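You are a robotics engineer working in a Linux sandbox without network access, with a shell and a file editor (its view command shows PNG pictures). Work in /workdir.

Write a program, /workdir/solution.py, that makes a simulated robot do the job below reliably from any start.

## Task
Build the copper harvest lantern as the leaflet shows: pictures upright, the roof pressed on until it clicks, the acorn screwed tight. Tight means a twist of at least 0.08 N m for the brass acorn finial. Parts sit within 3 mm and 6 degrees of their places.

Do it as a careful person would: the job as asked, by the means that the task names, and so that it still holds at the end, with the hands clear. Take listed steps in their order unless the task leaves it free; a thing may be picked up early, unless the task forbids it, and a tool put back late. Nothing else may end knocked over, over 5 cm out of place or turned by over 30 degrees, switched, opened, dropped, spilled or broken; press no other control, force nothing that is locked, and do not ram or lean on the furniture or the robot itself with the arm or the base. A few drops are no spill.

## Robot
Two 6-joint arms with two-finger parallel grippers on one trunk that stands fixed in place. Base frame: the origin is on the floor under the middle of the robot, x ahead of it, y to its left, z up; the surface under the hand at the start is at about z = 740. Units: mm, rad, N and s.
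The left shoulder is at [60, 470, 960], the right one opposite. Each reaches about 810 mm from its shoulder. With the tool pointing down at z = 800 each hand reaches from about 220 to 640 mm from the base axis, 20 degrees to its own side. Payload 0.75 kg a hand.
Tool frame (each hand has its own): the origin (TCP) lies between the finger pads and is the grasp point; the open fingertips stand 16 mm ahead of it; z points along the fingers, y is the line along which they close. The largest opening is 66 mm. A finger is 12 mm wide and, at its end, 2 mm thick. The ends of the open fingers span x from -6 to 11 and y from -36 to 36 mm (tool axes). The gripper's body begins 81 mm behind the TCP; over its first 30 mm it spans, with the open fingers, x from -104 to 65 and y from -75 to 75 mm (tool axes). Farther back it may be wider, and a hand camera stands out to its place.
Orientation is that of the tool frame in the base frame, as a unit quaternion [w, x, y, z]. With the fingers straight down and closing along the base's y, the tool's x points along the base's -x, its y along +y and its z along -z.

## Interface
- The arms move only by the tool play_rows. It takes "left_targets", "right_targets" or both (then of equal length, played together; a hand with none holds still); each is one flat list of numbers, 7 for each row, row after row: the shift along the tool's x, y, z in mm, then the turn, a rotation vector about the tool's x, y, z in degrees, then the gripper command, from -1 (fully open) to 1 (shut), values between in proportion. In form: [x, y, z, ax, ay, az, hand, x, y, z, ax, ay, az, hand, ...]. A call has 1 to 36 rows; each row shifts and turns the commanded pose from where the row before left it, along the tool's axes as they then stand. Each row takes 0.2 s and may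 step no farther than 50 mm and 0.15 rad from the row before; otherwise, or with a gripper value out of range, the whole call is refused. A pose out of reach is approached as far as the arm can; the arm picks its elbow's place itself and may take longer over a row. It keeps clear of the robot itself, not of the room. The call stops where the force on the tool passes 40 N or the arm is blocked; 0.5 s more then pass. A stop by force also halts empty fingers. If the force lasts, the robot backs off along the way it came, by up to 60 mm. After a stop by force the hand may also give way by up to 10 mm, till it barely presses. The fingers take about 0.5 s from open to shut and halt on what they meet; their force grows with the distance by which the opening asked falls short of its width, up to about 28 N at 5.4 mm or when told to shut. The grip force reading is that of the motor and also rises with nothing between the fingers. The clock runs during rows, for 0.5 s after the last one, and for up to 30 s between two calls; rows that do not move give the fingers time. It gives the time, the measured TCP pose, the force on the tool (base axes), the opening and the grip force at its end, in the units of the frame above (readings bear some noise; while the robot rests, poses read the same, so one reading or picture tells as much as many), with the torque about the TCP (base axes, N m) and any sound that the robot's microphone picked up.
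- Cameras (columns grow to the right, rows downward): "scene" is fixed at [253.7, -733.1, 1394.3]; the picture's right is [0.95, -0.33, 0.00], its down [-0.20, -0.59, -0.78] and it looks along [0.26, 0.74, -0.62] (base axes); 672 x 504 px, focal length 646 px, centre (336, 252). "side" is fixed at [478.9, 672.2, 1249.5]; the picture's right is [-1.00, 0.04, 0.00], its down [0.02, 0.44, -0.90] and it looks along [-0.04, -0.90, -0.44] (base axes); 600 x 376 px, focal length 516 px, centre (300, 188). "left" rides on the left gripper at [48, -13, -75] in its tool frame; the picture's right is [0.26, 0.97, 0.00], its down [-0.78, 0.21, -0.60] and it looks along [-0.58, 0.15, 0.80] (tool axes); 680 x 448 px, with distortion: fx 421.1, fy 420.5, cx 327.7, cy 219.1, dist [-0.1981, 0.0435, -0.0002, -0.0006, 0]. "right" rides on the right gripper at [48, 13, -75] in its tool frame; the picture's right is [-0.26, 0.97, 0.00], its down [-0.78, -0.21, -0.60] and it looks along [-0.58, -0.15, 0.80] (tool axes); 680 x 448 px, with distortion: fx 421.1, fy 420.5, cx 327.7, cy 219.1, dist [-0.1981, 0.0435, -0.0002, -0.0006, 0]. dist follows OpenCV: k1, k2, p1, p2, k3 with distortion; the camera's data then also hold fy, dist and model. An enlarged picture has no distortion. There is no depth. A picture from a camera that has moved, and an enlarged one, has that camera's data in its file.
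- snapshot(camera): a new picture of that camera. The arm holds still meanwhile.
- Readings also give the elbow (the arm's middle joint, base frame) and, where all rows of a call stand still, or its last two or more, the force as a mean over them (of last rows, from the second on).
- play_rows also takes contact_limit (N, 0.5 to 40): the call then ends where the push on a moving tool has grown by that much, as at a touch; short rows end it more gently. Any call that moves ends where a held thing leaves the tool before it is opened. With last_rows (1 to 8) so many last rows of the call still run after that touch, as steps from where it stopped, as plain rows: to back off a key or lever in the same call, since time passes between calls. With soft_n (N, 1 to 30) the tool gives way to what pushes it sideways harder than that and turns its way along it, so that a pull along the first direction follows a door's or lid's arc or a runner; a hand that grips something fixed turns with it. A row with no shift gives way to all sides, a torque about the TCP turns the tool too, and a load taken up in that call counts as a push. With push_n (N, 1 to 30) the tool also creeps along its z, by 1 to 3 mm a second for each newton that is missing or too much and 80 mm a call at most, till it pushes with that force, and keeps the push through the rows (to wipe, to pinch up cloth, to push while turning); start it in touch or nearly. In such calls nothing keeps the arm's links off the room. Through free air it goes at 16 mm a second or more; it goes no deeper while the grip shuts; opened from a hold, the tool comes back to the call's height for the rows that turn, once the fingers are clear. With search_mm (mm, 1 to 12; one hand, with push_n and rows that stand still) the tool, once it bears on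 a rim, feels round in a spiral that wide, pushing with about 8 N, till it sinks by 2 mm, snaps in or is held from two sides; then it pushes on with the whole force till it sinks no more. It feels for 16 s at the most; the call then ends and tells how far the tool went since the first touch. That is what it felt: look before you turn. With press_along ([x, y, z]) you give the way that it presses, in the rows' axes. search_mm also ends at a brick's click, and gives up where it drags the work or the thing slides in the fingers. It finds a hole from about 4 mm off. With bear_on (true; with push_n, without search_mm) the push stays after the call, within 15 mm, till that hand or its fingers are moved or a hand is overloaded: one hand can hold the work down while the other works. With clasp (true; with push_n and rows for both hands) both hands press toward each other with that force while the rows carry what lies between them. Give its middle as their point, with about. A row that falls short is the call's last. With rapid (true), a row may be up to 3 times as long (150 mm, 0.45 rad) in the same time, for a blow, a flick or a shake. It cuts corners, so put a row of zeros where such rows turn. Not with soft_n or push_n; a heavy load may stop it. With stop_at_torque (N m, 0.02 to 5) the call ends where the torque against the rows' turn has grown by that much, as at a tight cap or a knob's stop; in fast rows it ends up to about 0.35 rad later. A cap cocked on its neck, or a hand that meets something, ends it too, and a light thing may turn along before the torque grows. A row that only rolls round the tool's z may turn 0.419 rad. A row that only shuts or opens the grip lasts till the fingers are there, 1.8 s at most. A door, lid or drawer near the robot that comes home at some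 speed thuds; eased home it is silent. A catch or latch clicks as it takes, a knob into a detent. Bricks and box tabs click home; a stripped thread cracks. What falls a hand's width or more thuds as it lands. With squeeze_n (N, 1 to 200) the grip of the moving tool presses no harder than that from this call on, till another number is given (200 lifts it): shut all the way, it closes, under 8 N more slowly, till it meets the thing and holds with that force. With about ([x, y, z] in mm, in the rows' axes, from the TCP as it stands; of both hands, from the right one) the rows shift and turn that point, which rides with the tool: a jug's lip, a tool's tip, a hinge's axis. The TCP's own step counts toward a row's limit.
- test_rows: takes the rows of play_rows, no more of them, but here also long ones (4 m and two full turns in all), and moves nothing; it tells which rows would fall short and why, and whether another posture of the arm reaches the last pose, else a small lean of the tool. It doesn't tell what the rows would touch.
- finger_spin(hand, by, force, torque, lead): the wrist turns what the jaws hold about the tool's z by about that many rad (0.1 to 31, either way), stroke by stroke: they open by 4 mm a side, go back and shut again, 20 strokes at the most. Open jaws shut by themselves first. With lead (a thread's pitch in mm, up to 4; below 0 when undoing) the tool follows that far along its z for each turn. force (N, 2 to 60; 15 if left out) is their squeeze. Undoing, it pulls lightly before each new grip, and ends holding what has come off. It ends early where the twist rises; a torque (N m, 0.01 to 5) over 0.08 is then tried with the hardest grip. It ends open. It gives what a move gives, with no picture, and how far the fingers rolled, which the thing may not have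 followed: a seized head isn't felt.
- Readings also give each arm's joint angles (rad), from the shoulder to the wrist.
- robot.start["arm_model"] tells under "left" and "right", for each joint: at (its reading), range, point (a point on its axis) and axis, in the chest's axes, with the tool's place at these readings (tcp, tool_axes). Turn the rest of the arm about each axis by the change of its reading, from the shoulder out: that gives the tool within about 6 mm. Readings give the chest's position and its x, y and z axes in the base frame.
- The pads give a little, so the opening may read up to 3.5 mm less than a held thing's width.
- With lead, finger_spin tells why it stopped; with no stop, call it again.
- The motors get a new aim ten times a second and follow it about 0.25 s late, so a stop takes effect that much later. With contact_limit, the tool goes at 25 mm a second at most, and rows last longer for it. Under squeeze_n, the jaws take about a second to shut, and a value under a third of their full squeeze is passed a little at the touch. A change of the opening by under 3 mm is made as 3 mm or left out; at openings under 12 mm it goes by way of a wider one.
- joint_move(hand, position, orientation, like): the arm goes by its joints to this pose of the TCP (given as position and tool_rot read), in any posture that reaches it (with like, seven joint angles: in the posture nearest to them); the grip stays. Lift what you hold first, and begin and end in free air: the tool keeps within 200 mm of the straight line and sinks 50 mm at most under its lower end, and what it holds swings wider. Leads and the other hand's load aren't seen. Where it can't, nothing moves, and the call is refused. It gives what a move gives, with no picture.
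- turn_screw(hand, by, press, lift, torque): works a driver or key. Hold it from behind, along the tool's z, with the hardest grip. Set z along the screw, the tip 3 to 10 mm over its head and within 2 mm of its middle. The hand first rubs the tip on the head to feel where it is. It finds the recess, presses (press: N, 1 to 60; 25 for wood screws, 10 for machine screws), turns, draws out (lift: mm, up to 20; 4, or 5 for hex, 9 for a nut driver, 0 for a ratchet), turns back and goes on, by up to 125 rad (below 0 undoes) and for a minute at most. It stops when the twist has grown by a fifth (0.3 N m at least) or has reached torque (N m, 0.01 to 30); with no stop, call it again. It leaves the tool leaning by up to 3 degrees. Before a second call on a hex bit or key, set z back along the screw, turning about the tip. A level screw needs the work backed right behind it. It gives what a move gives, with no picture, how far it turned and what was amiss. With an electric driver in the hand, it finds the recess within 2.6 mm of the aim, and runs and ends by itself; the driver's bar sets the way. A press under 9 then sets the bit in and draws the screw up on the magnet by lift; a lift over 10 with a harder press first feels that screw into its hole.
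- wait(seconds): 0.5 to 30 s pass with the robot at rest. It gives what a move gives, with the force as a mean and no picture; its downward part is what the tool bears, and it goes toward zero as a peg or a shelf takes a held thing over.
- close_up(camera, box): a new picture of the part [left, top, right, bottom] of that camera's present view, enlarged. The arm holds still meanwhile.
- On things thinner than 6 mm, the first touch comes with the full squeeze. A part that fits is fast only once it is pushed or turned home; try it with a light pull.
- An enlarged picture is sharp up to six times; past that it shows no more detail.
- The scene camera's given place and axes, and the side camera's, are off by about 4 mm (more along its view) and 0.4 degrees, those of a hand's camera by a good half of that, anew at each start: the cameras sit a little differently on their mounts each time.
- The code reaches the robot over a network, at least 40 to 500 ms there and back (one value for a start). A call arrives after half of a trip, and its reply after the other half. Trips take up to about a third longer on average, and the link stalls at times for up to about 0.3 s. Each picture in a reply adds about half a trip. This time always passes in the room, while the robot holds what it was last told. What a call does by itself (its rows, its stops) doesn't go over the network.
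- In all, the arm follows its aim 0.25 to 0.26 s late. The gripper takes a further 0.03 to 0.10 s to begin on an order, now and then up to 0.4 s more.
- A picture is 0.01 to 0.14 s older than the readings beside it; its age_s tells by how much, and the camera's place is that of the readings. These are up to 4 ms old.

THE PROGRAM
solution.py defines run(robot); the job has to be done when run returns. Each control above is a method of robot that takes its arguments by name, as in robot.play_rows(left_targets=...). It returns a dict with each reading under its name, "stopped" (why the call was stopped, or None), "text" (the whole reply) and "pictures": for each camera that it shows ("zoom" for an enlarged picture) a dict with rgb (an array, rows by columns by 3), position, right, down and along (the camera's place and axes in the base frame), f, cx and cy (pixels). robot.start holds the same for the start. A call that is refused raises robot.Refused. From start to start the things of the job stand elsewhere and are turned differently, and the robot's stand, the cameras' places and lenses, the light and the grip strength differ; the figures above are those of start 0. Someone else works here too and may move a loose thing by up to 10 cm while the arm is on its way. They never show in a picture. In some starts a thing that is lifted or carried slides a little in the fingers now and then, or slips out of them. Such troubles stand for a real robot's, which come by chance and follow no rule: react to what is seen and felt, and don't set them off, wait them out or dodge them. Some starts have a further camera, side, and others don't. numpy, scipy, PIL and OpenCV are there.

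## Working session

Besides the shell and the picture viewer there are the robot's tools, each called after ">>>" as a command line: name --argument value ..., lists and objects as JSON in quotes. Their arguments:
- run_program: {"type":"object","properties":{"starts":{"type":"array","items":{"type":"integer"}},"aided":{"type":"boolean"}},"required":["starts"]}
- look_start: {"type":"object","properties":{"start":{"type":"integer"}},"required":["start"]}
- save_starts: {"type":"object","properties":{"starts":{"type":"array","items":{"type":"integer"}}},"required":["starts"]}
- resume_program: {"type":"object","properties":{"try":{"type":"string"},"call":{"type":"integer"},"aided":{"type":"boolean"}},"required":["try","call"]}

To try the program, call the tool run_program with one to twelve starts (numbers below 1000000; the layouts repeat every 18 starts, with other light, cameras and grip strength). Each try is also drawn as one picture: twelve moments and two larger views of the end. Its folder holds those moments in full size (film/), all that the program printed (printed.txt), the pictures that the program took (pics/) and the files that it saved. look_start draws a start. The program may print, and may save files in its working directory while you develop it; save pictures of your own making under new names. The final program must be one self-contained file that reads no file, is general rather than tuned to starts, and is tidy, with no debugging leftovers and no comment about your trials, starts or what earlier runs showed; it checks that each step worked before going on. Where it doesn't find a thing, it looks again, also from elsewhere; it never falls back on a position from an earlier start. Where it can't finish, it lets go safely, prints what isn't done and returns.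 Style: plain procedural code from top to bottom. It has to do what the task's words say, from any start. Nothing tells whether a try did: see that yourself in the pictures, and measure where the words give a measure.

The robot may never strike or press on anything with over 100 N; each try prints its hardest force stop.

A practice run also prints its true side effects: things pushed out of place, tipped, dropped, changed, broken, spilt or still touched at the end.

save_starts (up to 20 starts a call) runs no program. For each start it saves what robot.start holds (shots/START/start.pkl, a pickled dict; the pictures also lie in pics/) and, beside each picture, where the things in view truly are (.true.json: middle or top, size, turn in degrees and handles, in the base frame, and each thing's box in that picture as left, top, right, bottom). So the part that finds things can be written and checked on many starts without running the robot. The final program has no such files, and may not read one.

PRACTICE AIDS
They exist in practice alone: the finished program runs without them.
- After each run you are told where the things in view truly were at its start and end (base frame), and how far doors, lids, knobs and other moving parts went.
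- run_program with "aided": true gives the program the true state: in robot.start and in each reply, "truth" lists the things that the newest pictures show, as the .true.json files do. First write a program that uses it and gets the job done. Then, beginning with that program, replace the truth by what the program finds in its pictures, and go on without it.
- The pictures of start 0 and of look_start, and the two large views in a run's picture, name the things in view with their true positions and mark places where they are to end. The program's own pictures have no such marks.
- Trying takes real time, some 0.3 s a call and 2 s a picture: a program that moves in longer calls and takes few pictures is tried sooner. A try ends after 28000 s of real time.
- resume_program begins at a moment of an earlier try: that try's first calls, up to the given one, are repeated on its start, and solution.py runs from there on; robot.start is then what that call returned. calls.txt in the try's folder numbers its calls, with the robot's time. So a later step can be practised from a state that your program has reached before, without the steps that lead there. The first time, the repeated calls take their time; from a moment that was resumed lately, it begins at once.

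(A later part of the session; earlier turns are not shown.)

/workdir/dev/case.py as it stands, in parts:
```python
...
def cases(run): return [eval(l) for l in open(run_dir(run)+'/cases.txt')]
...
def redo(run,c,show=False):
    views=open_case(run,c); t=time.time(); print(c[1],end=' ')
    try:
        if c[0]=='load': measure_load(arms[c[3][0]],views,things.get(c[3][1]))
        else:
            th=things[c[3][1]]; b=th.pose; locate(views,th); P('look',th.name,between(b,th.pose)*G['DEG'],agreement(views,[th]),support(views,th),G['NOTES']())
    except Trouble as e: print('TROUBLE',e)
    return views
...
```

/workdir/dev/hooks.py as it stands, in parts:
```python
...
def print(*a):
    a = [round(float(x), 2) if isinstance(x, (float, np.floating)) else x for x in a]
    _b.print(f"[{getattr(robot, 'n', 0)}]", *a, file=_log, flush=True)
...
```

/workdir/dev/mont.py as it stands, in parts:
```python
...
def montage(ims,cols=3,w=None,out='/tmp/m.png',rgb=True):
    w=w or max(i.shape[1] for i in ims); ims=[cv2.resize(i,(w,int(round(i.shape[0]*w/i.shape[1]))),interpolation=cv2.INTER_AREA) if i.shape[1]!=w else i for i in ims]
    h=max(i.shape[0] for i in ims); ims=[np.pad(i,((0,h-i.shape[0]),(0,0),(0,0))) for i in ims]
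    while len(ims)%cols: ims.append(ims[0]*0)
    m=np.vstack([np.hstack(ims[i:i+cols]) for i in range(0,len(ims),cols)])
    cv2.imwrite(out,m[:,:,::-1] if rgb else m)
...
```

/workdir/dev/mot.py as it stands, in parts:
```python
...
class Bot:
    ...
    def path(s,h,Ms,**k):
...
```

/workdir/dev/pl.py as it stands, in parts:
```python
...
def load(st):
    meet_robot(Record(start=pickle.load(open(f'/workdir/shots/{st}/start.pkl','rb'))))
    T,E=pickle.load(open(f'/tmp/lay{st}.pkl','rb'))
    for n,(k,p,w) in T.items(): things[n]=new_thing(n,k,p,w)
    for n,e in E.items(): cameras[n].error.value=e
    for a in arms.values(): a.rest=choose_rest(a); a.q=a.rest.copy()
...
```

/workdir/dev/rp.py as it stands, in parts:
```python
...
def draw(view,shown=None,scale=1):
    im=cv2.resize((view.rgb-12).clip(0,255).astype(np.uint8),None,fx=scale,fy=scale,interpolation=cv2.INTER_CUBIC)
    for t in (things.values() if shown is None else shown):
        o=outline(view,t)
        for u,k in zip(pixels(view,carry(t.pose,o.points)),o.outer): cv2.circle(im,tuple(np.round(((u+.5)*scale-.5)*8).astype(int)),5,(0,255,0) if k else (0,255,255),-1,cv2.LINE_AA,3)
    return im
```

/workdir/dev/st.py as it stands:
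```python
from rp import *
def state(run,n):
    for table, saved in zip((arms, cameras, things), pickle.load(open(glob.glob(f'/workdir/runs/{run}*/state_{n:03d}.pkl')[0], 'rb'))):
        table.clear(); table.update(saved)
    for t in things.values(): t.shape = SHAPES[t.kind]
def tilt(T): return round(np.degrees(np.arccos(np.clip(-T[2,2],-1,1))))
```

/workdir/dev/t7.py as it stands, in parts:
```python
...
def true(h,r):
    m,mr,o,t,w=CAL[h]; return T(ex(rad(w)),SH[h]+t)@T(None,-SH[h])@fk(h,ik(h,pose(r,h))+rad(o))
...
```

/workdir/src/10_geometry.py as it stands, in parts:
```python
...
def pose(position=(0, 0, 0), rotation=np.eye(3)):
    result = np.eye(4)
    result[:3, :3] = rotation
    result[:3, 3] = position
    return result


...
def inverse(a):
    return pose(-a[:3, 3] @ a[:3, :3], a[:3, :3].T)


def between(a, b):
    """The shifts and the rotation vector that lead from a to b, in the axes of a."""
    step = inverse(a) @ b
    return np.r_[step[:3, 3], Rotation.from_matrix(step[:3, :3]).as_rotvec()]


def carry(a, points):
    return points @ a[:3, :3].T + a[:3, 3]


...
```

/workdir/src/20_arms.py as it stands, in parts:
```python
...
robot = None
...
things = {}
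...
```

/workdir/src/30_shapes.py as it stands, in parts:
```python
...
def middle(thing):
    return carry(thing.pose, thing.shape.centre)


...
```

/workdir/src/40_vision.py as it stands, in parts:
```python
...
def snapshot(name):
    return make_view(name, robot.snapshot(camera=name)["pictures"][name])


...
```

```bash
cd /workdir; cut -c1-190 runs/026_start3/log.txt | tail -32; for s in 1 4 5; do echo == $s; grep -E "Trouble|Giving|CRASH|find again|aside|drag|lantern moved|seated acorn|cpu|opening|push" runs/026_start$s/log.txt | cut -c1-170; grep stroke runs/026_start$s/log.txt | tail -1 | cut -c1-250; done
```

```text
[33] STEP 0 bring the frame near
[35]    table: frame 230 0.96 | roof 300 0.95 | holde 124 0.88 | candl 137 0.81 | ring 150 0.91 | acorn 74 0.86
[35] frame right [-0.  0. -0.] inf 1.64 [array([333.  ,  80.44]), array([280., -30.])] []
[35] drag frame left [[0.0, 0.0, 0.0], [-53.0, -110.0, 0.0]] 0.6
[39]    look frame [-0.29 -0.19  0.03 -0.04 -0.01  0.01] 0.96 0.81 3 0.81 1.02
[43]    look frame [-0.02 -0.07  0.06 -0.02 -0.01 -0.02] 0.95 0.82 3 0.82 1.00
[47]    took 13.9 [-0.63 -0.4  -1.04  0.02  0.02  0.22]
[58]    look frame [-0.86 -1.38 -0.17 -0.    0.02  1.2 ] 0.92 0.78 3 0.54 2.05 | 0.78 1.00
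[58] frame right [-0.  0. -0.] 0.87 0.89 [array([290.45, -22.56]), array([280., -30.])] []
[58] STEP 1 set the candle in its socket
[60]    table: frame 175 0.93 | roof 300 0.96 | holde 124 0.89 | candl 137 0.81 | ring 152 0.88 | acorn 74 0.89
[60] candle right 10 2.63
[65]    look candle [-1.37 -0.61 -0.07 -0.   -0.04 -2.25] 0.85 0.76 3 0.76 1.01
[70]    look candle [ 0.46  0.58  0.13 -0.02 -0.04 -0.42] 0.8 0.74 4 0.73 1.05
[77]    took 38.6 [ 0.45  0.36 -0.19  0.2   0.08 -0.09]
[79] Trouble: a move was stopped: stopped in row 6 (right hand): the held thing left the tool; the commanded pose is now the measured one.
[86]    table: frame 240 0.93 | roof 242 0.88 | holde 124 0.89 | ring 154 0.88 | acorn 36 0.73
[117]    seated candle [-1.66  2.18 -5.17 -0.41 -0.36  0.06] 0.26 0.12 1.55 | 0.15 2.98 | 0.26 0.79
[117]    find again candle 0.83 [ 555.29 -147.74  759.97] table
[117] Trouble: no hand can move the candle.
[122]    table: frame 172 0.94 | roof 306 0.95 | holde 124 0.88 | candl 76 0.77 | ring 150 0.91 | acorn 74 0.90
[122] Trouble: no hand can move the candle.
[127]    table: frame 174 0.93 | roof 307 0.95 | holde 124 0.87 | candl 76 0.76 | ring 149 0.90 | acorn 74 0.89
[127] Trouble: no hand can move the candle.
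[132]    table: frame 173 0.93 | roof 307 0.95 | holde 124 0.87 | candl 76 0.76 | ring 145 0.90 | acorn 74 0.89
[132] Trouble: no hand can move the candle.
[135] Giving up: no hand can move the candle.
[135] Not done: set the candle in its socket; lay the berry ring over the candle; bring the panes in reach; slide the first pumpkin pane in; slide the second pumpkin pane in; slide the first
[135] cpu 30
== 1
[35] drag frame left [[-135.0, -73.0, 0.0], [-165.0, -73.0, 0.0]] 0.95
[180] drag holder right [[-99.0, -15.0, -0.0]] 1.39
[378] drag holder right [[92.0, 15.0, 0.0]] 0.6
[544]    push 10 [-2.57 -0.47 -0.16  0.12 -1.41 -0.02] [ 2.6  4.  13. ] []
[545]    push 17 [-3.48 -0.56  0.13 -0.12 -2.24  0.14] [ 0.   0.9 19.2] []
[546]    push 24 [-5.83 -1.18 -0.12  0.16 -3.26  0.07] [-1.1 -3.5 26.5] ['heard: snap']
[554] aside acorn right 40 40 [ 508.5  -304.72  754.3 ] 11.73
[586] aside acorn right 55 42 [ 500. -290.  740.] 8.28
[640] Trouble: a move was stopped: stopped in row 4 (right hand): the held thing left the tool; the commanded pose is now the measured one.
[678]    seated acorn [ 1.17 -0.86  4.25  0.02 -0.05 -0.08] 0.11 0.07 2.35 | 0.11 1.43
[678]    find again acorn 0.84 [ 515.69 -277.28  754.35] table
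[678] aside acorn right 0 0 [ 538.5  -304.72  754.3 ] 4.85
[707] aside acorn right 50 47 [ 530. -290.  740.] 8.53
[1005]    find again frame 0.77 [299.75  -7.88 740.32] table
[1005]    lantern moved [  6.39  -5.16  -1.18  -0.04  -0.03 -19.99]
[1005]    seated acorn [ 0.08 -0.34  2.39  0.    0.05  0.06] 0.74 0.57 1.89 | 0.79 0.99 | 0.61 1.54 | 0.76 0.95
[1005] cpu 126
[968]    stroke 118 0.13 0.13 0.13 0.16 0.20 0.24 0.28 0.46 [-6.8   1.97 80.44] 0.2
== 4
[34] aside candle right 0 0 [ 320. -320.  740.] 7.8
[69] drag frame right [[-266.0, 23.0, 0.0], [-306.0, 93.0, 0.0]] 1.51
[534]    push 10 [-1.53 -0.19  0.05  0.02 -1.19  0.04] [-0.1  2.2 12.1] []
[535]    push 17 [-2.29 -0.79  0.52 -0.26 -1.96  0.18] [-0.3 -2.9 19.4] []
[536]    push 24 [-2.06 -0.38  0.88 -0.2  -2.34 -0.02] [-1.8 -2.6 26.6] ['heard: snap']
[544] aside acorn right 30 30 [ 324.4  -336.42  754.3 ] 8.28
[582] aside acorn right 40 57 [ 470. -110.  740.] 8.19
[846]    find again frame 0.86 [289.55 -33.79 740.61] table
[846]    lantern moved [ -1.24   3.32   0.04   0.05  -0.05 -15.74]
[846]    seated acorn [-0.46 -0.47  2.71  0.06 -0.06 -0.31] 0.72 0.82 1.06 | 0.49 2.13 | 0.72 1.05
[846] Trouble: the acorn does not sit down on the chimney.
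[896]    find again frame 0.88 [289.98 -33.62 740.15] table
[896]    lantern moved [ 0.46  0.04 -0.46  0.02  0.07 -0.99]
[896]    seated acorn [-0.15 -0.15  2.9  -0.03 -0.28  0.13] 0.71 0.81 1.05 | 0.54 1.73 | 0.71 1.00
[896] Trouble: the acorn does not sit down on the chimney.
[948]    find again frame 0.9 [289.45 -33.34 739.97] table
[948]    lantern moved [-0.44  0.41 -0.18 -0.07 -0.06 -0.22]
[948]    seated acorn [-0.57 -0.57  2.72  0.01 -0.06 -0.15] 0.71 0.82 1.04 | 0.46 2.40 | 0.71 0.98
[948] Trouble: the acorn does not sit down on the chimney.
[1000]    find again frame 0.92 [289.93 -33.07 739.95] table
[1000]    lantern moved [ 0.54  0.14 -0.02 -0.08  0.01 -4.66]
[1000]    seated acorn [-0.42 -0.2   2.91  0.05 -0.15 -0.13] 0.72 0.85 1.04 | 0.49 2.19 | 0.72 1.02
[1000] Trouble: the acorn does not sit down on the chimney.
[1050]    find again frame 0.9 [288.83 -32.48 739.96] table
[1050]    lantern moved [-0.97  0.78  0.01  0.07  0.03 -4.45]
[1050]    seated acorn [-0.2  -0.18  3.07 -0.04 -0.49 -0.02] 0.72 0.86 1.04 | 0.52 1.95 | 0.73 0.95
[1050] Trouble: the acorn does not sit down on the chimney.
[1053] Giving up: the acorn does not sit down on the chimney.
[1053] cpu 138
[1017]    stroke 118 0.35 [-0.4  -1.15 81.05] 0.21
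== 5
[35] drag frame left [[-43.0, -19.0, 0.0], [-113.0, -59.0, 0.0]] 0.6
[64] aside candle right 30 30 [ 560. -290.  740.] 2.53
[483]    push 10 [-1.89  1.43  0.21  0.01 -1.1  -0.05] [ 2.1  5.  13. ] []
[484]    push 17 [-2.42  1.43  0.21 -0.18 -2.23  0.07] [ 0.  -0.3 18.6] []
[485]    push 24 [-2.76  1.32  0.72 -0.16 -2.45  0.08] [-2.6 -4.5 26.7] ['heard: snap']
[493] aside acorn left 44 44 [538.5  204.72 754.3 ] 14.92
[526] aside acorn left 40 57 [530. 190. 740.] 10.65
[818]    find again frame 0.79 [304.59 -19.16 740.16] table
[818]    lantern moved [  6.49  -9.47  -0.75  -0.11  -0.01 -15.76]
[818]    seated acorn [ 0.41  0.14  1.88 -0.12  0.16  0.19] 0.77 0.80 1.10 | 0.69 1.36 | 0.81 0.91
[818] cpu 104
[782]    stroke 113 0.15 0.20 0.24 0.27 [ 4.62 -9.58 80.66] 0.14
```

```bash
cd /workdir; grep -E "seated roof|look roof|look acorn|lower|over" runs/026_start4/log.txt | tail -22 | cut -c1-150; python3 - <<'E'
import cv2
im=cv2.imread('/workdir/runs/026_start4/fit_846.jpg'); print(im.shape); cv2.imwrite('/tmp/m.png',im[:,:1920])
E
```

```text
[485]    look roof [ 0.23  0.12  0.08 -0.15  0.05  0.08] 0.93 0.85 3 0.84 1.02
[490]    look roof [-0.07 -0.22  0.06 -0.04  0.02  0.  ] 0.92 0.84 3 0.84 1.00
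[513]    over [-0.24  0.32 -0.54  0.17  0.19 -0.03]
[514]    lower -1.5 [0.07 1.06 0.5  0.15 0.03 0.01] [ 4.8 -7.9  2.9] []
[515]    lower -3 [ 0.02  0.94  0.54  0.34 -0.09  0.06] [ 1.7 -2.4 -0.1] []
[525]    seated roof [-0.16 -0.64  0.68  0.15 -0.03 -0.05] 0.85 0.85 1.00
[530]    look roof [ 0.1  -0.3   1.31  0.3  -0.12 -0.07] 0.83 0.83 3 0.83 1.02
[542]    look roof [-0.35  0.01 -1.26 -0.01 -0.01  0.08] 0.83 0.83 3 0.82 1.03
[549]    look acorn [-0.01  0.28 -0.19  0.92 -0.02  0.11] 0.88 0.76 3 0.75 1.02
[554]    look acorn [-0.1  -0.16  0.15 -0.09 -0.01 -0.01] 0.85 0.74 3 0.72 1.00
[582]    look acorn [-0.1   5.64 -0.14  2.92 -0.01  0.35] 0.82 0.67 3 0.33 4.64 | 0.70 0.95
[584]    look acorn [-0.04 -0.11 -0.47 -0.83 -0.   -0.1 ] 0.75 0.64 1 0.65 0.85
[586]    look acorn [-0.1   0.03 -0.45 -0.76 -0.   -0.09] 0.66 0.54 1 0.54 1.12
[613]    look acorn [ 0.4   0.32  0.66 -0.01  0.01 -0.85] 0.8 0.7 3 0.61 1.38 | 0.72 0.93
[618]    look acorn [ 0.03 -0.11  0.17 -0.01  0.    4.71] 0.83 0.79 3 0.67 1.13 | 0.72 1.13 | 0.76 0.92
[624]    look acorn [ 0.03  0.13  0.09 -0.   -0.    6.42] 0.84 0.73 3 0.76 1.10
[642]    over [-0.03 -0.17  0.83 -0.26  0.05 -0.27]
[643]    lower 6.3 [-0.47 -0.33  7.65 -0.08  0.24  0.17] [0.  0.6 0.4] ['heard: snap']
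[855]    look acorn [ 0.25  2.52  0.66 -0.07 -0.46 -1.03] 0.79 0.82 3 0.63 1.68 | 0.82 1.03
[905]    look acorn [ 1.63 -0.89  0.59 -0.06 -0.12 -0.66] 0.73 0.82 3 0.41 4.00 | 0.82 1.01
[957]    look acorn [-0.44  0.66 -0.   -0.11 -0.1  -0.43] 0.76 0.82 3 0.81 1.01
[1009]    look acorn [-0.05 -0.13  0.12 -0.04  0.05  0.32] 0.74 0.82 3 0.82 1.04
(400, 2400, 3)
```

View /tmp/m.png

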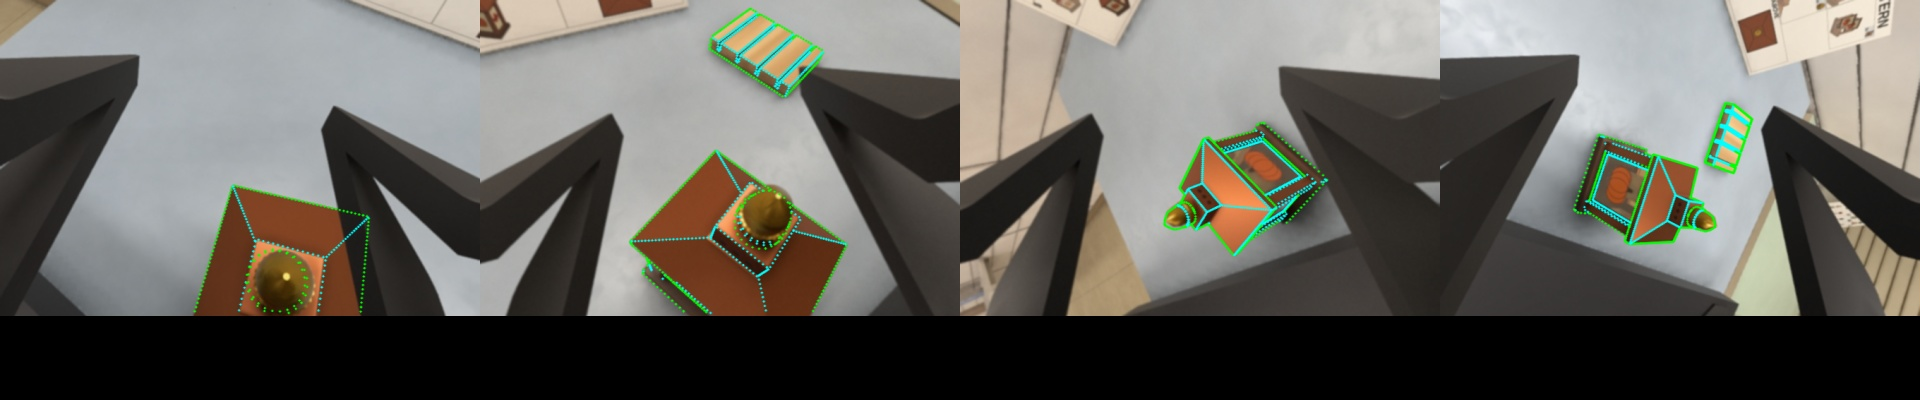

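```bash
cd /workdir; python3 - <<'E'
import sys; sys.path.insert(0,'dev')
from case import *
c=[c for c in cases('026_start4') if c[1]==957][0]
vs=redo('026_start4',c); a,r=things['acorn'],things['roof']
print(between(r.pose,a.pose), a.pose[:3,3], r.pose[:3,3],[v.camera.name for v in vs])
montage([draw(v) for v in vs]+[(v.rgb-12).clip(0,255).astype(np.uint8) for v in vs],3,600)
E
```

```text
957 look acorn [-0.44  0.66 -0.   -0.11 -0.1  -0.43] 0.76 0.82 0.81 1.01
[-0.87 -0.45 59.84  0.05 -0.01  0.43] [290.26 -33.22 922.15] [289.56 -33.54 862.31] ['right', 'scene', 'side']
```

View /tmp/m.png

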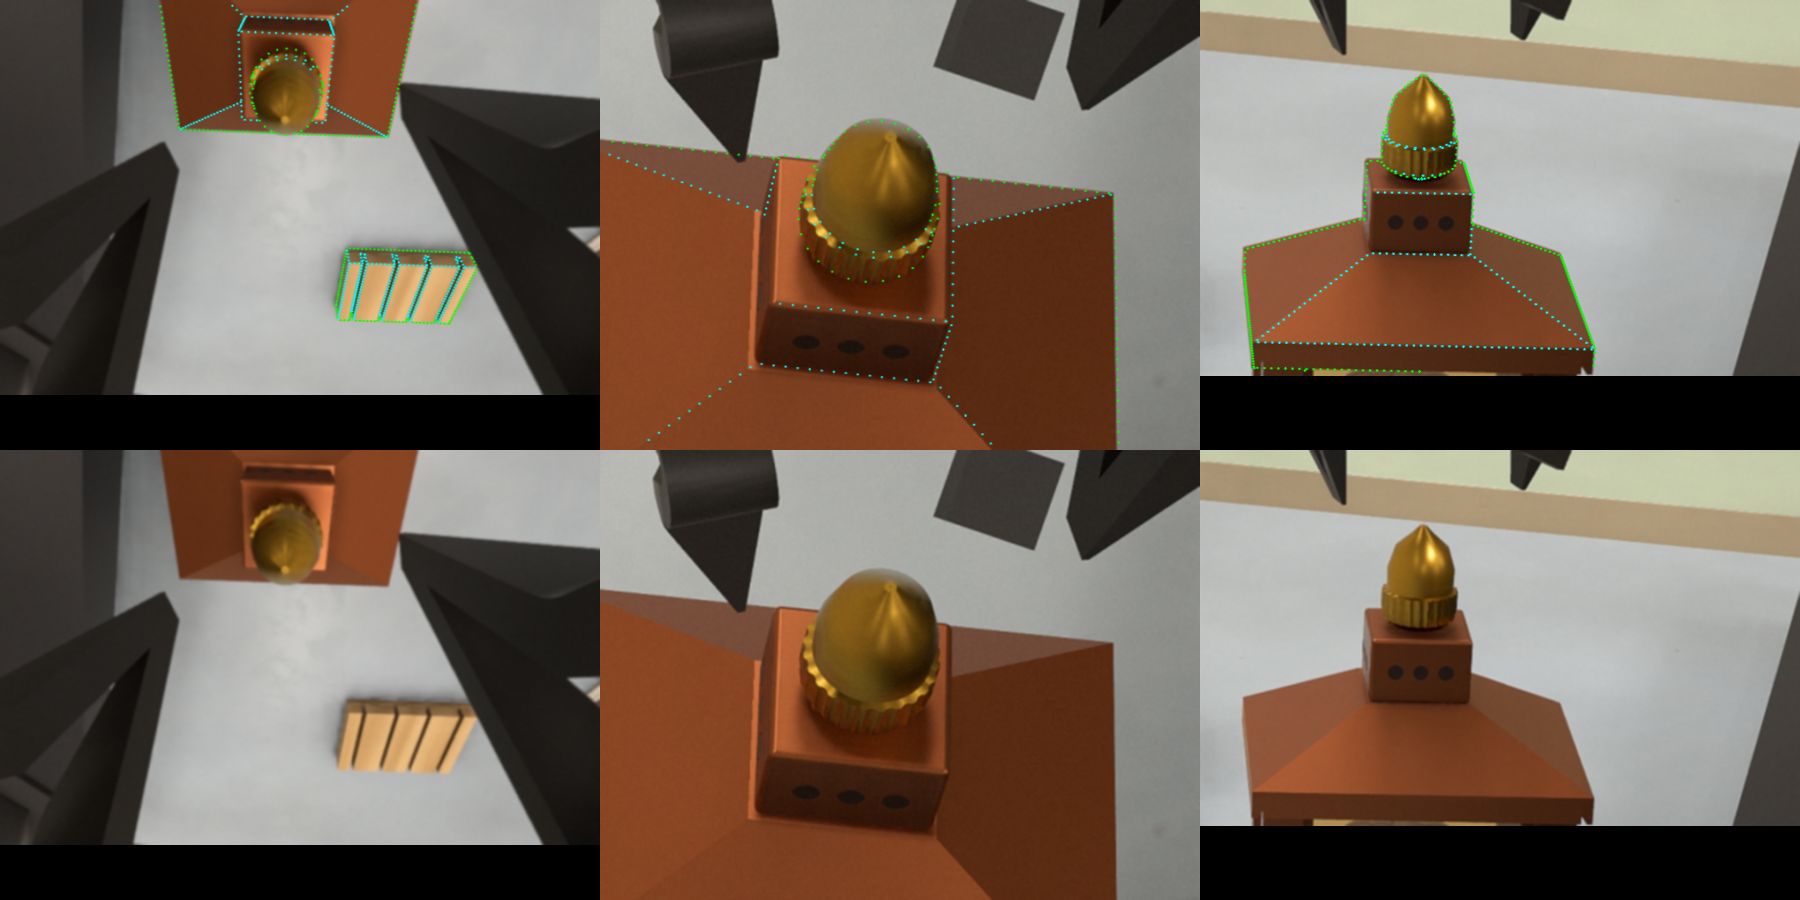

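View /workdir/runs/026_start5/film.png

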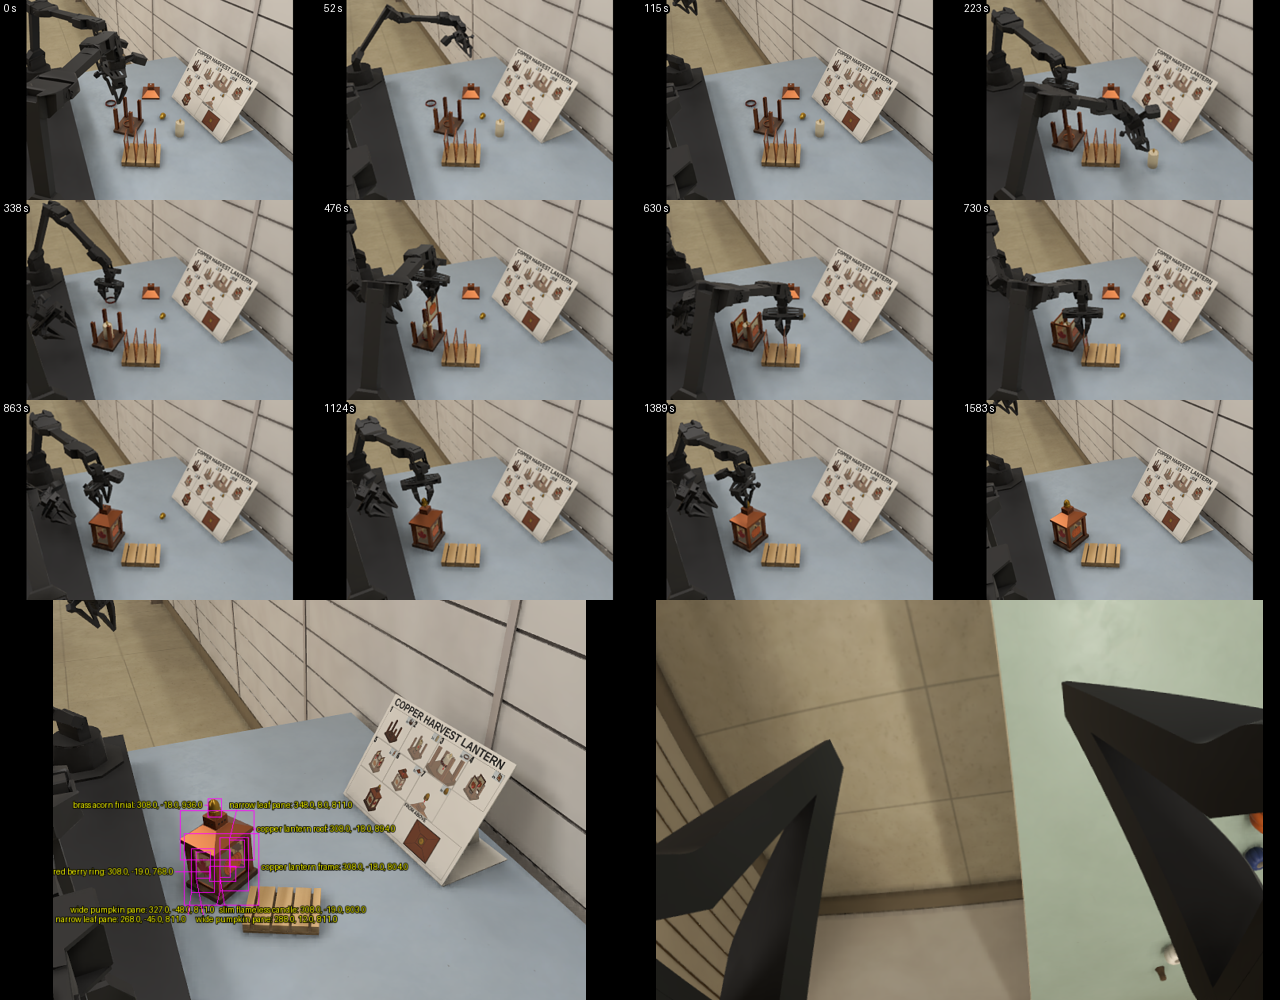

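```bash
cd /workdir; ls runs/026_start5 | grep -v -E "fit_|state_"; ls runs/026_start5/film; python3 - <<'E'
import json,glob
t=json.load(open(glob.glob('/workdir/shots/5/pics/*scene.true.json')[0]))
print(type(t), t.keys() if isinstance(t,dict) else '')
for i in (t if isinstance(t,list) else t['things']):
    if 'acorn' in i['name'] or 'roof' in i['name']: print(i)
E
grep -E "look acorn|set down|took|lower" runs/026_start5/log.txt | tail -12 | cut -c1-120
```

```text
calls.txt
cases.txt
film
film.png
log.txt
pics
printed.txt
solution.py
tape.pkl
00_0s.png
01_52s.png
02_115s.png
03_223s.png
04_338s.png
05_476s.png
06_630s.png
07_730s.png
08_863s.png
09_1124s.png
10_1389s.png
11_1583s.png
<class 'dict'> dict_keys(['time_s', 'things'])
{'name': 'copper lantern roof', 'centre': [608.0, 277.0, 772.0], 'size': [119.0, 95.0, 65.0], 'yaw': 67.0, 'tilt': 0, 'foot_top_z': [740.0, 805.0], 'box': [291, 210, 336, 251]}
{'name': 'brass acorn finial', 'centre': [576.0, 42.0, 752.0], 'size': [27.0, 27.0, 36.0], 'yaw': -139.0, 'tilt': 97, 'foot_top_z': [737.0, 768.0], 'box': [335, 284, 352, 301]}
[509]    took 31.7 [ 0.9   0.43 -0.19 -0.24  0.2  -0.04]
[517]    set down [-2.44  1.88 -0.62  0.02  0.37  0.44]
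[526]    look acorn [-0.01 -3.22 -0.09 -1.17 -0.02 -0.14] 0.86 0.67 3 0.48 2.32 | 0.72 0.93
[529]    look acorn [ 0.02 -0.22 -0.83  0.19 -0.01  0.02] 0.89 0.65 2 0.68 0.96
[532]    look acorn [-0.1  -0.54 -0.14 -0.48 -0.01 -0.06] 0.84 0.72 2 0.72 1.03
[535]    took 25.7 [-1.22  0.66  1.22 -0.02 -0.38 -0.04]
[543]    set down [ 1.69 -2.13  2.13  0.11 -0.6  -0.14]
[552]    look acorn [ 1.83 -0.99  0.67 -0.   -0.   14.67] 0.89 0.78 3 0.70 1.28 | 0.78 0.91
[559]    look acorn [-0.35  0.16  0.23  0.    0.   -3.28] 0.88 0.8 4 0.81 0.83
[564]    look acorn [ 0.3   0.2   0.16  0.    0.   -2.3 ] 0.88 0.83 4 0.81 0.97
[568]    took 25.9 [-0.16  0.27 -0.22  0.04 -0.1  -0.07]
[610]    lower 6.3 [-1.7   0.89  8.16  0.41  0.35 -0.09] [  6.1 -12.7   4.4] ['heard: snap']
```

```bash
cd /workdir; python3 - <<'E'
import sys; sys.path.insert(0,'dev')
from st import *
for run,stt in (('026_start1',1),('026_start3',3),('026_start4',4),('026_start5',5),('025_start2',2)):
    n=int(sorted(glob.glob(f'runs/{run}/state_0*.pkl'))[0][-7:-4]); state(run,n)
    T={}
    for f in glob.glob(f'shots/{stt}/pics/*.true.json'):
        for i in json.load(open(f))['things']: T[i['name']]=i
    P=np.array([middle(things[k])[:2] for k in ('frame','roof','candle','ring')]); Q=np.array([T[k]['centre'][:2] for k in ('copper lantern frame','copper lantern roof','slim flameless candle','red berry ring')])
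    M,_=cv2.estimateAffinePartial2D(Q.astype(np.float32),P.astype(np.float32),method=cv2.LMEDS)
    c=np.array(T['brass acorn finial']['centre']); c[:2]=M@np.r_[c[:2],1]
    print(run,carry(inverse(things['acorn'].pose),c))
E
python3 - <<'E'
import sys; sys.path.insert(0,'/workdir/dev')
from case import *
c=[c for c in cases('026_start5') if c[1] in (552,564,596,597,598,599,600,601,602,603,604,605,606,607,608,609)]
print(c)
ims=[]
for k in c[-1:]:
    vs=redo('026_start5',k); ims+=[draw(v) for v in vs]+[(v.rgb-12).clip(0,255).astype(np.uint8) for v in vs]
montage(ims,len(ims)//2,500)
E
```

```text
026_start1 [ 0.39  1.15 16.84]
026_start3 [ 0.56 -0.35 17.54]
026_start4 [ 0.45 -0.19 17.41]
026_start5 [ 0.32 -0.23 17.18]
025_start2 [ 0.33  0.15 16.32]
[('look', 552, [550, 551, 552], ('left', 'acorn')), ('look', 564, [561, 562, 563, 564], ('left', 'acorn')), ('load', 601, [599, 600, 601], ('left', 'roof')), ('load', 609, [607, 608, 609], ('left', 'roof'))]
609    base [-0.31  0.18 -0.02  0.   -0.02 -0.03] 0.83 0.83 1.00
   load [ 0.46  0.26 -0.71 -0.14 -0.01  0.  ] 0.71 scene 0.67 right 0.55 left 0.73 0.72 1.06
```

View /tmp/m.png

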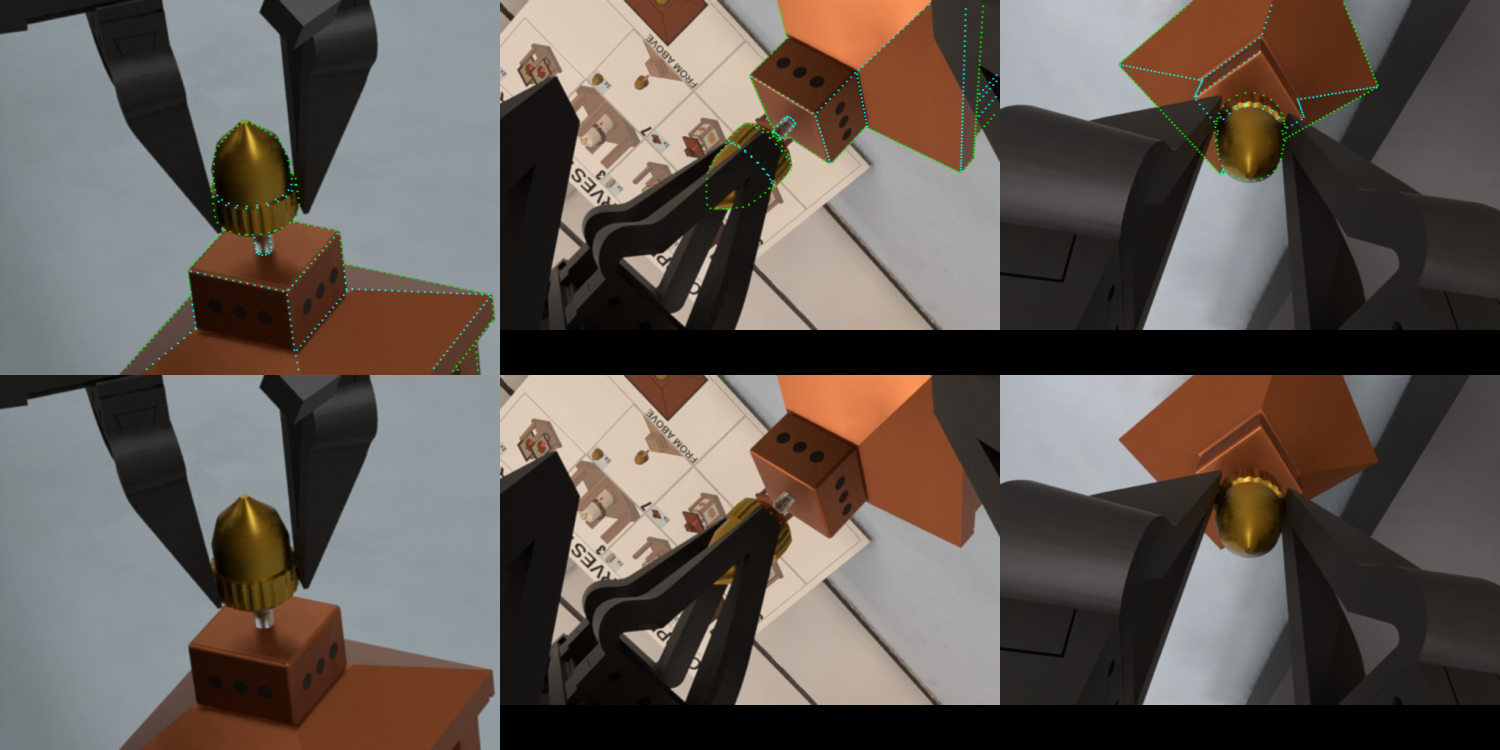

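```bash
cd /workdir; cp solution.py /tmp/keep_sol.py; cat > solution.py <<'E'
def run(robot):
    for cam in ("scene", "left", "right"):
        r = robot.snapshot(camera=cam)
        for t in r.get("truth", []):
            if "acorn" in t["name"] or "roof" in t["name"]:
                print(cam, t)
E
sed -n '608,613p' runs/026_start5/calls.txt; grep -E "^\[(609|610|61[0-9]|6[2-9][0-9]|7[0-9][0-9])\]" runs/026_start5/log.txt | cut -c1-60,130-220
```

```text
608 1128.2 s close_up
609 1128.9 s close_up
610 1132.3 s play_rows
611 1140.5 s play_rows
612 1145.2 s play_rows
613 1146.9 s play_rows
[609]    base [-0.31  0.18 -0.02  0.   -0.02 -0.03] 0.83 0.8
[609]    load [ 0.46  0.26 -0.71 -0.14 -0.01  0.  ] 0.71 sce
[609]    over [ 0.48 -0.3   0.11 -0.54  0.11 -0.12]
[610]    lower 6.3 [-1.7   0.89  8.16  0.41  0.35 -0.09] [  
[638]    stroke 18 0.10 0.11 0.12 0.09 0.06 0.09 0.07 0.12 00.01
[663]    stroke 36 0.09 0.09 0.11 0.06 0.07 0.11 0.09 0.06 0-0.0
[689]    stroke 55 0.10 0.07 0.09 0.10 0.08 0.10 0.13 0.13 0.35] 0.0
[714]    stroke 73 0.10 0.10 0.10 0.12 0.09 0.11 0.08 0.09 0-0.02
[743]    stroke 91 0.11 0.09 0.10 0.10 0.09 0.05 0.10 0.09 0-0.0
[768]    stroke 109 0.13 0.11 0.09 0.08 0.12 0.09 0.10 0.10 76] -0.01
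[782]    stroke 113 0.15 0.20 0.24 0.27 [ 4.62 -9.58 80.66] 
```

>>> resume_program --try "026_start5" --call 609 --aided true

```text
start 5: the program ran to its end; ended at 1132 s after 3 calls; force stops 0; side effects: hl finial is still touched; picture: runs/027_start5/film.png
truly, at the start (base frame, mm): copper lantern frame middle [407.0, 41.0, 804.0], turned -132.0 degrees; slim flameless candle middle [601.0, -100.0, 787.0], turned 83.0 degrees; red berry ring middle [374.0, 259.0, 746.0], turned -169.0 degrees; wide pumpkin pane middle [448.0, -189.0, 803.0], turned -115.0 degrees; wide pumpkin pane middle [379.0, -157.0, 803.0], turned -115.0 degrees; narrow leaf pane middle [413.0, -173.0, 803.0], turned -115.0 degrees; narrow leaf pane middle [344.0, -141.0, 803.0], turned -115.0 degrees; copper lantern roof middle [608.0, 277.0, 772.0], turned 67.0 degrees; brass acorn finial middle [576.0, 42.0, 752.0], turned -139.0 degrees; pane holder middle [398.0, -166.0, 752.0], turned -115.0 degrees
truly, at the end (base frame, mm): copper lantern frame middle [299.0, -16.0, 804.0], turned -131.0 degrees; slim flameless candle middle [299.0, -16.0, 803.0], turned -33.0 degrees; red berry ring middle [298.0, -16.0, 768.0], turned -170.0 degrees; wide pumpkin pane middle [326.0, -39.0, 811.0], turned -131.0 degrees; wide pumpkin pane middle [271.0, 8.0, 811.0], turned -131.0 degrees; narrow leaf pane middle [267.0, -52.0, 811.0], turned -41.0 degrees; narrow leaf pane middle [330.0, 21.0, 811.0], turned 139.0 degrees; copper lantern roof middle [299.0, -16.0, 894.0], turned 49.0 degrees; brass acorn finial middle [298.0, -15.0, 947.0], turned -24.0 degrees; pane holder middle [397.0, -166.0, 752.0], turned -115.0 degrees
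scene {'name': 'copper lantern roof', 'centre': [299.0, -16.0, 894.0], 'size': [119.0, 95.0, 65.0], 'yaw': 49.0, 'tilt': 0, 'foot_top_z': [861.0, 926.0]}
scene {'name': 'brass acorn finial', 'centre': [298.0, -15.0, 947.0], 'size': [27.0, 27.0, 36.0], 'yaw': -24.0, 'tilt': 1, 'foot_top_z': [929.0, 966.0]}
left {'name': 'copper lantern roof', 'centre': [299.0, -16.0, 894.0], 'size': [119.0, 95.0, 65.0], 'yaw': 49.0, 'tilt': 0, 'foot_top_z': [861.0, 926.0]}
left {'name': 'brass acorn finial', 'centre': [298.0, -15.0, 947.0], 'size': [27.0, 27.0, 36.0], 'yaw': -24.0, 'tilt': 1, 'foot_top_z': [929.0, 966.0]}
right {'name': 'copper lantern roof', 'centre': [299.0, -16.0, 894.0], 'size': [119.0, 95.0, 65.0], 'yaw': 49.0, 'tilt': 0, 'foot_top_z': [861.0, 926.0]}
right {'name': 'brass acorn finial', 'centre': [298.0, -15.0, 947.0], 'size': [27.0, 27.0, 36.0], 'yaw': -24.0, 'tilt': 1, 'foot_top_z': [929.0, 966.0]}
```

```bash
cd /workdir && ls && wc -l src/*.py
```

```text
dev
pics
runs
shots
solution.py
src
start0
   90 src/10_geometry.py
  237 src/20_arms.py
  167 src/30_shapes.py
  393 src/40_vision.py
  168 src/50_clearance.py
  140 src/60_survey.py
  261 src/70_plans.py
  200 src/75_tracking.py
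  144 src/80_handling.py
  337 src/90_job.py
 2137 total
```

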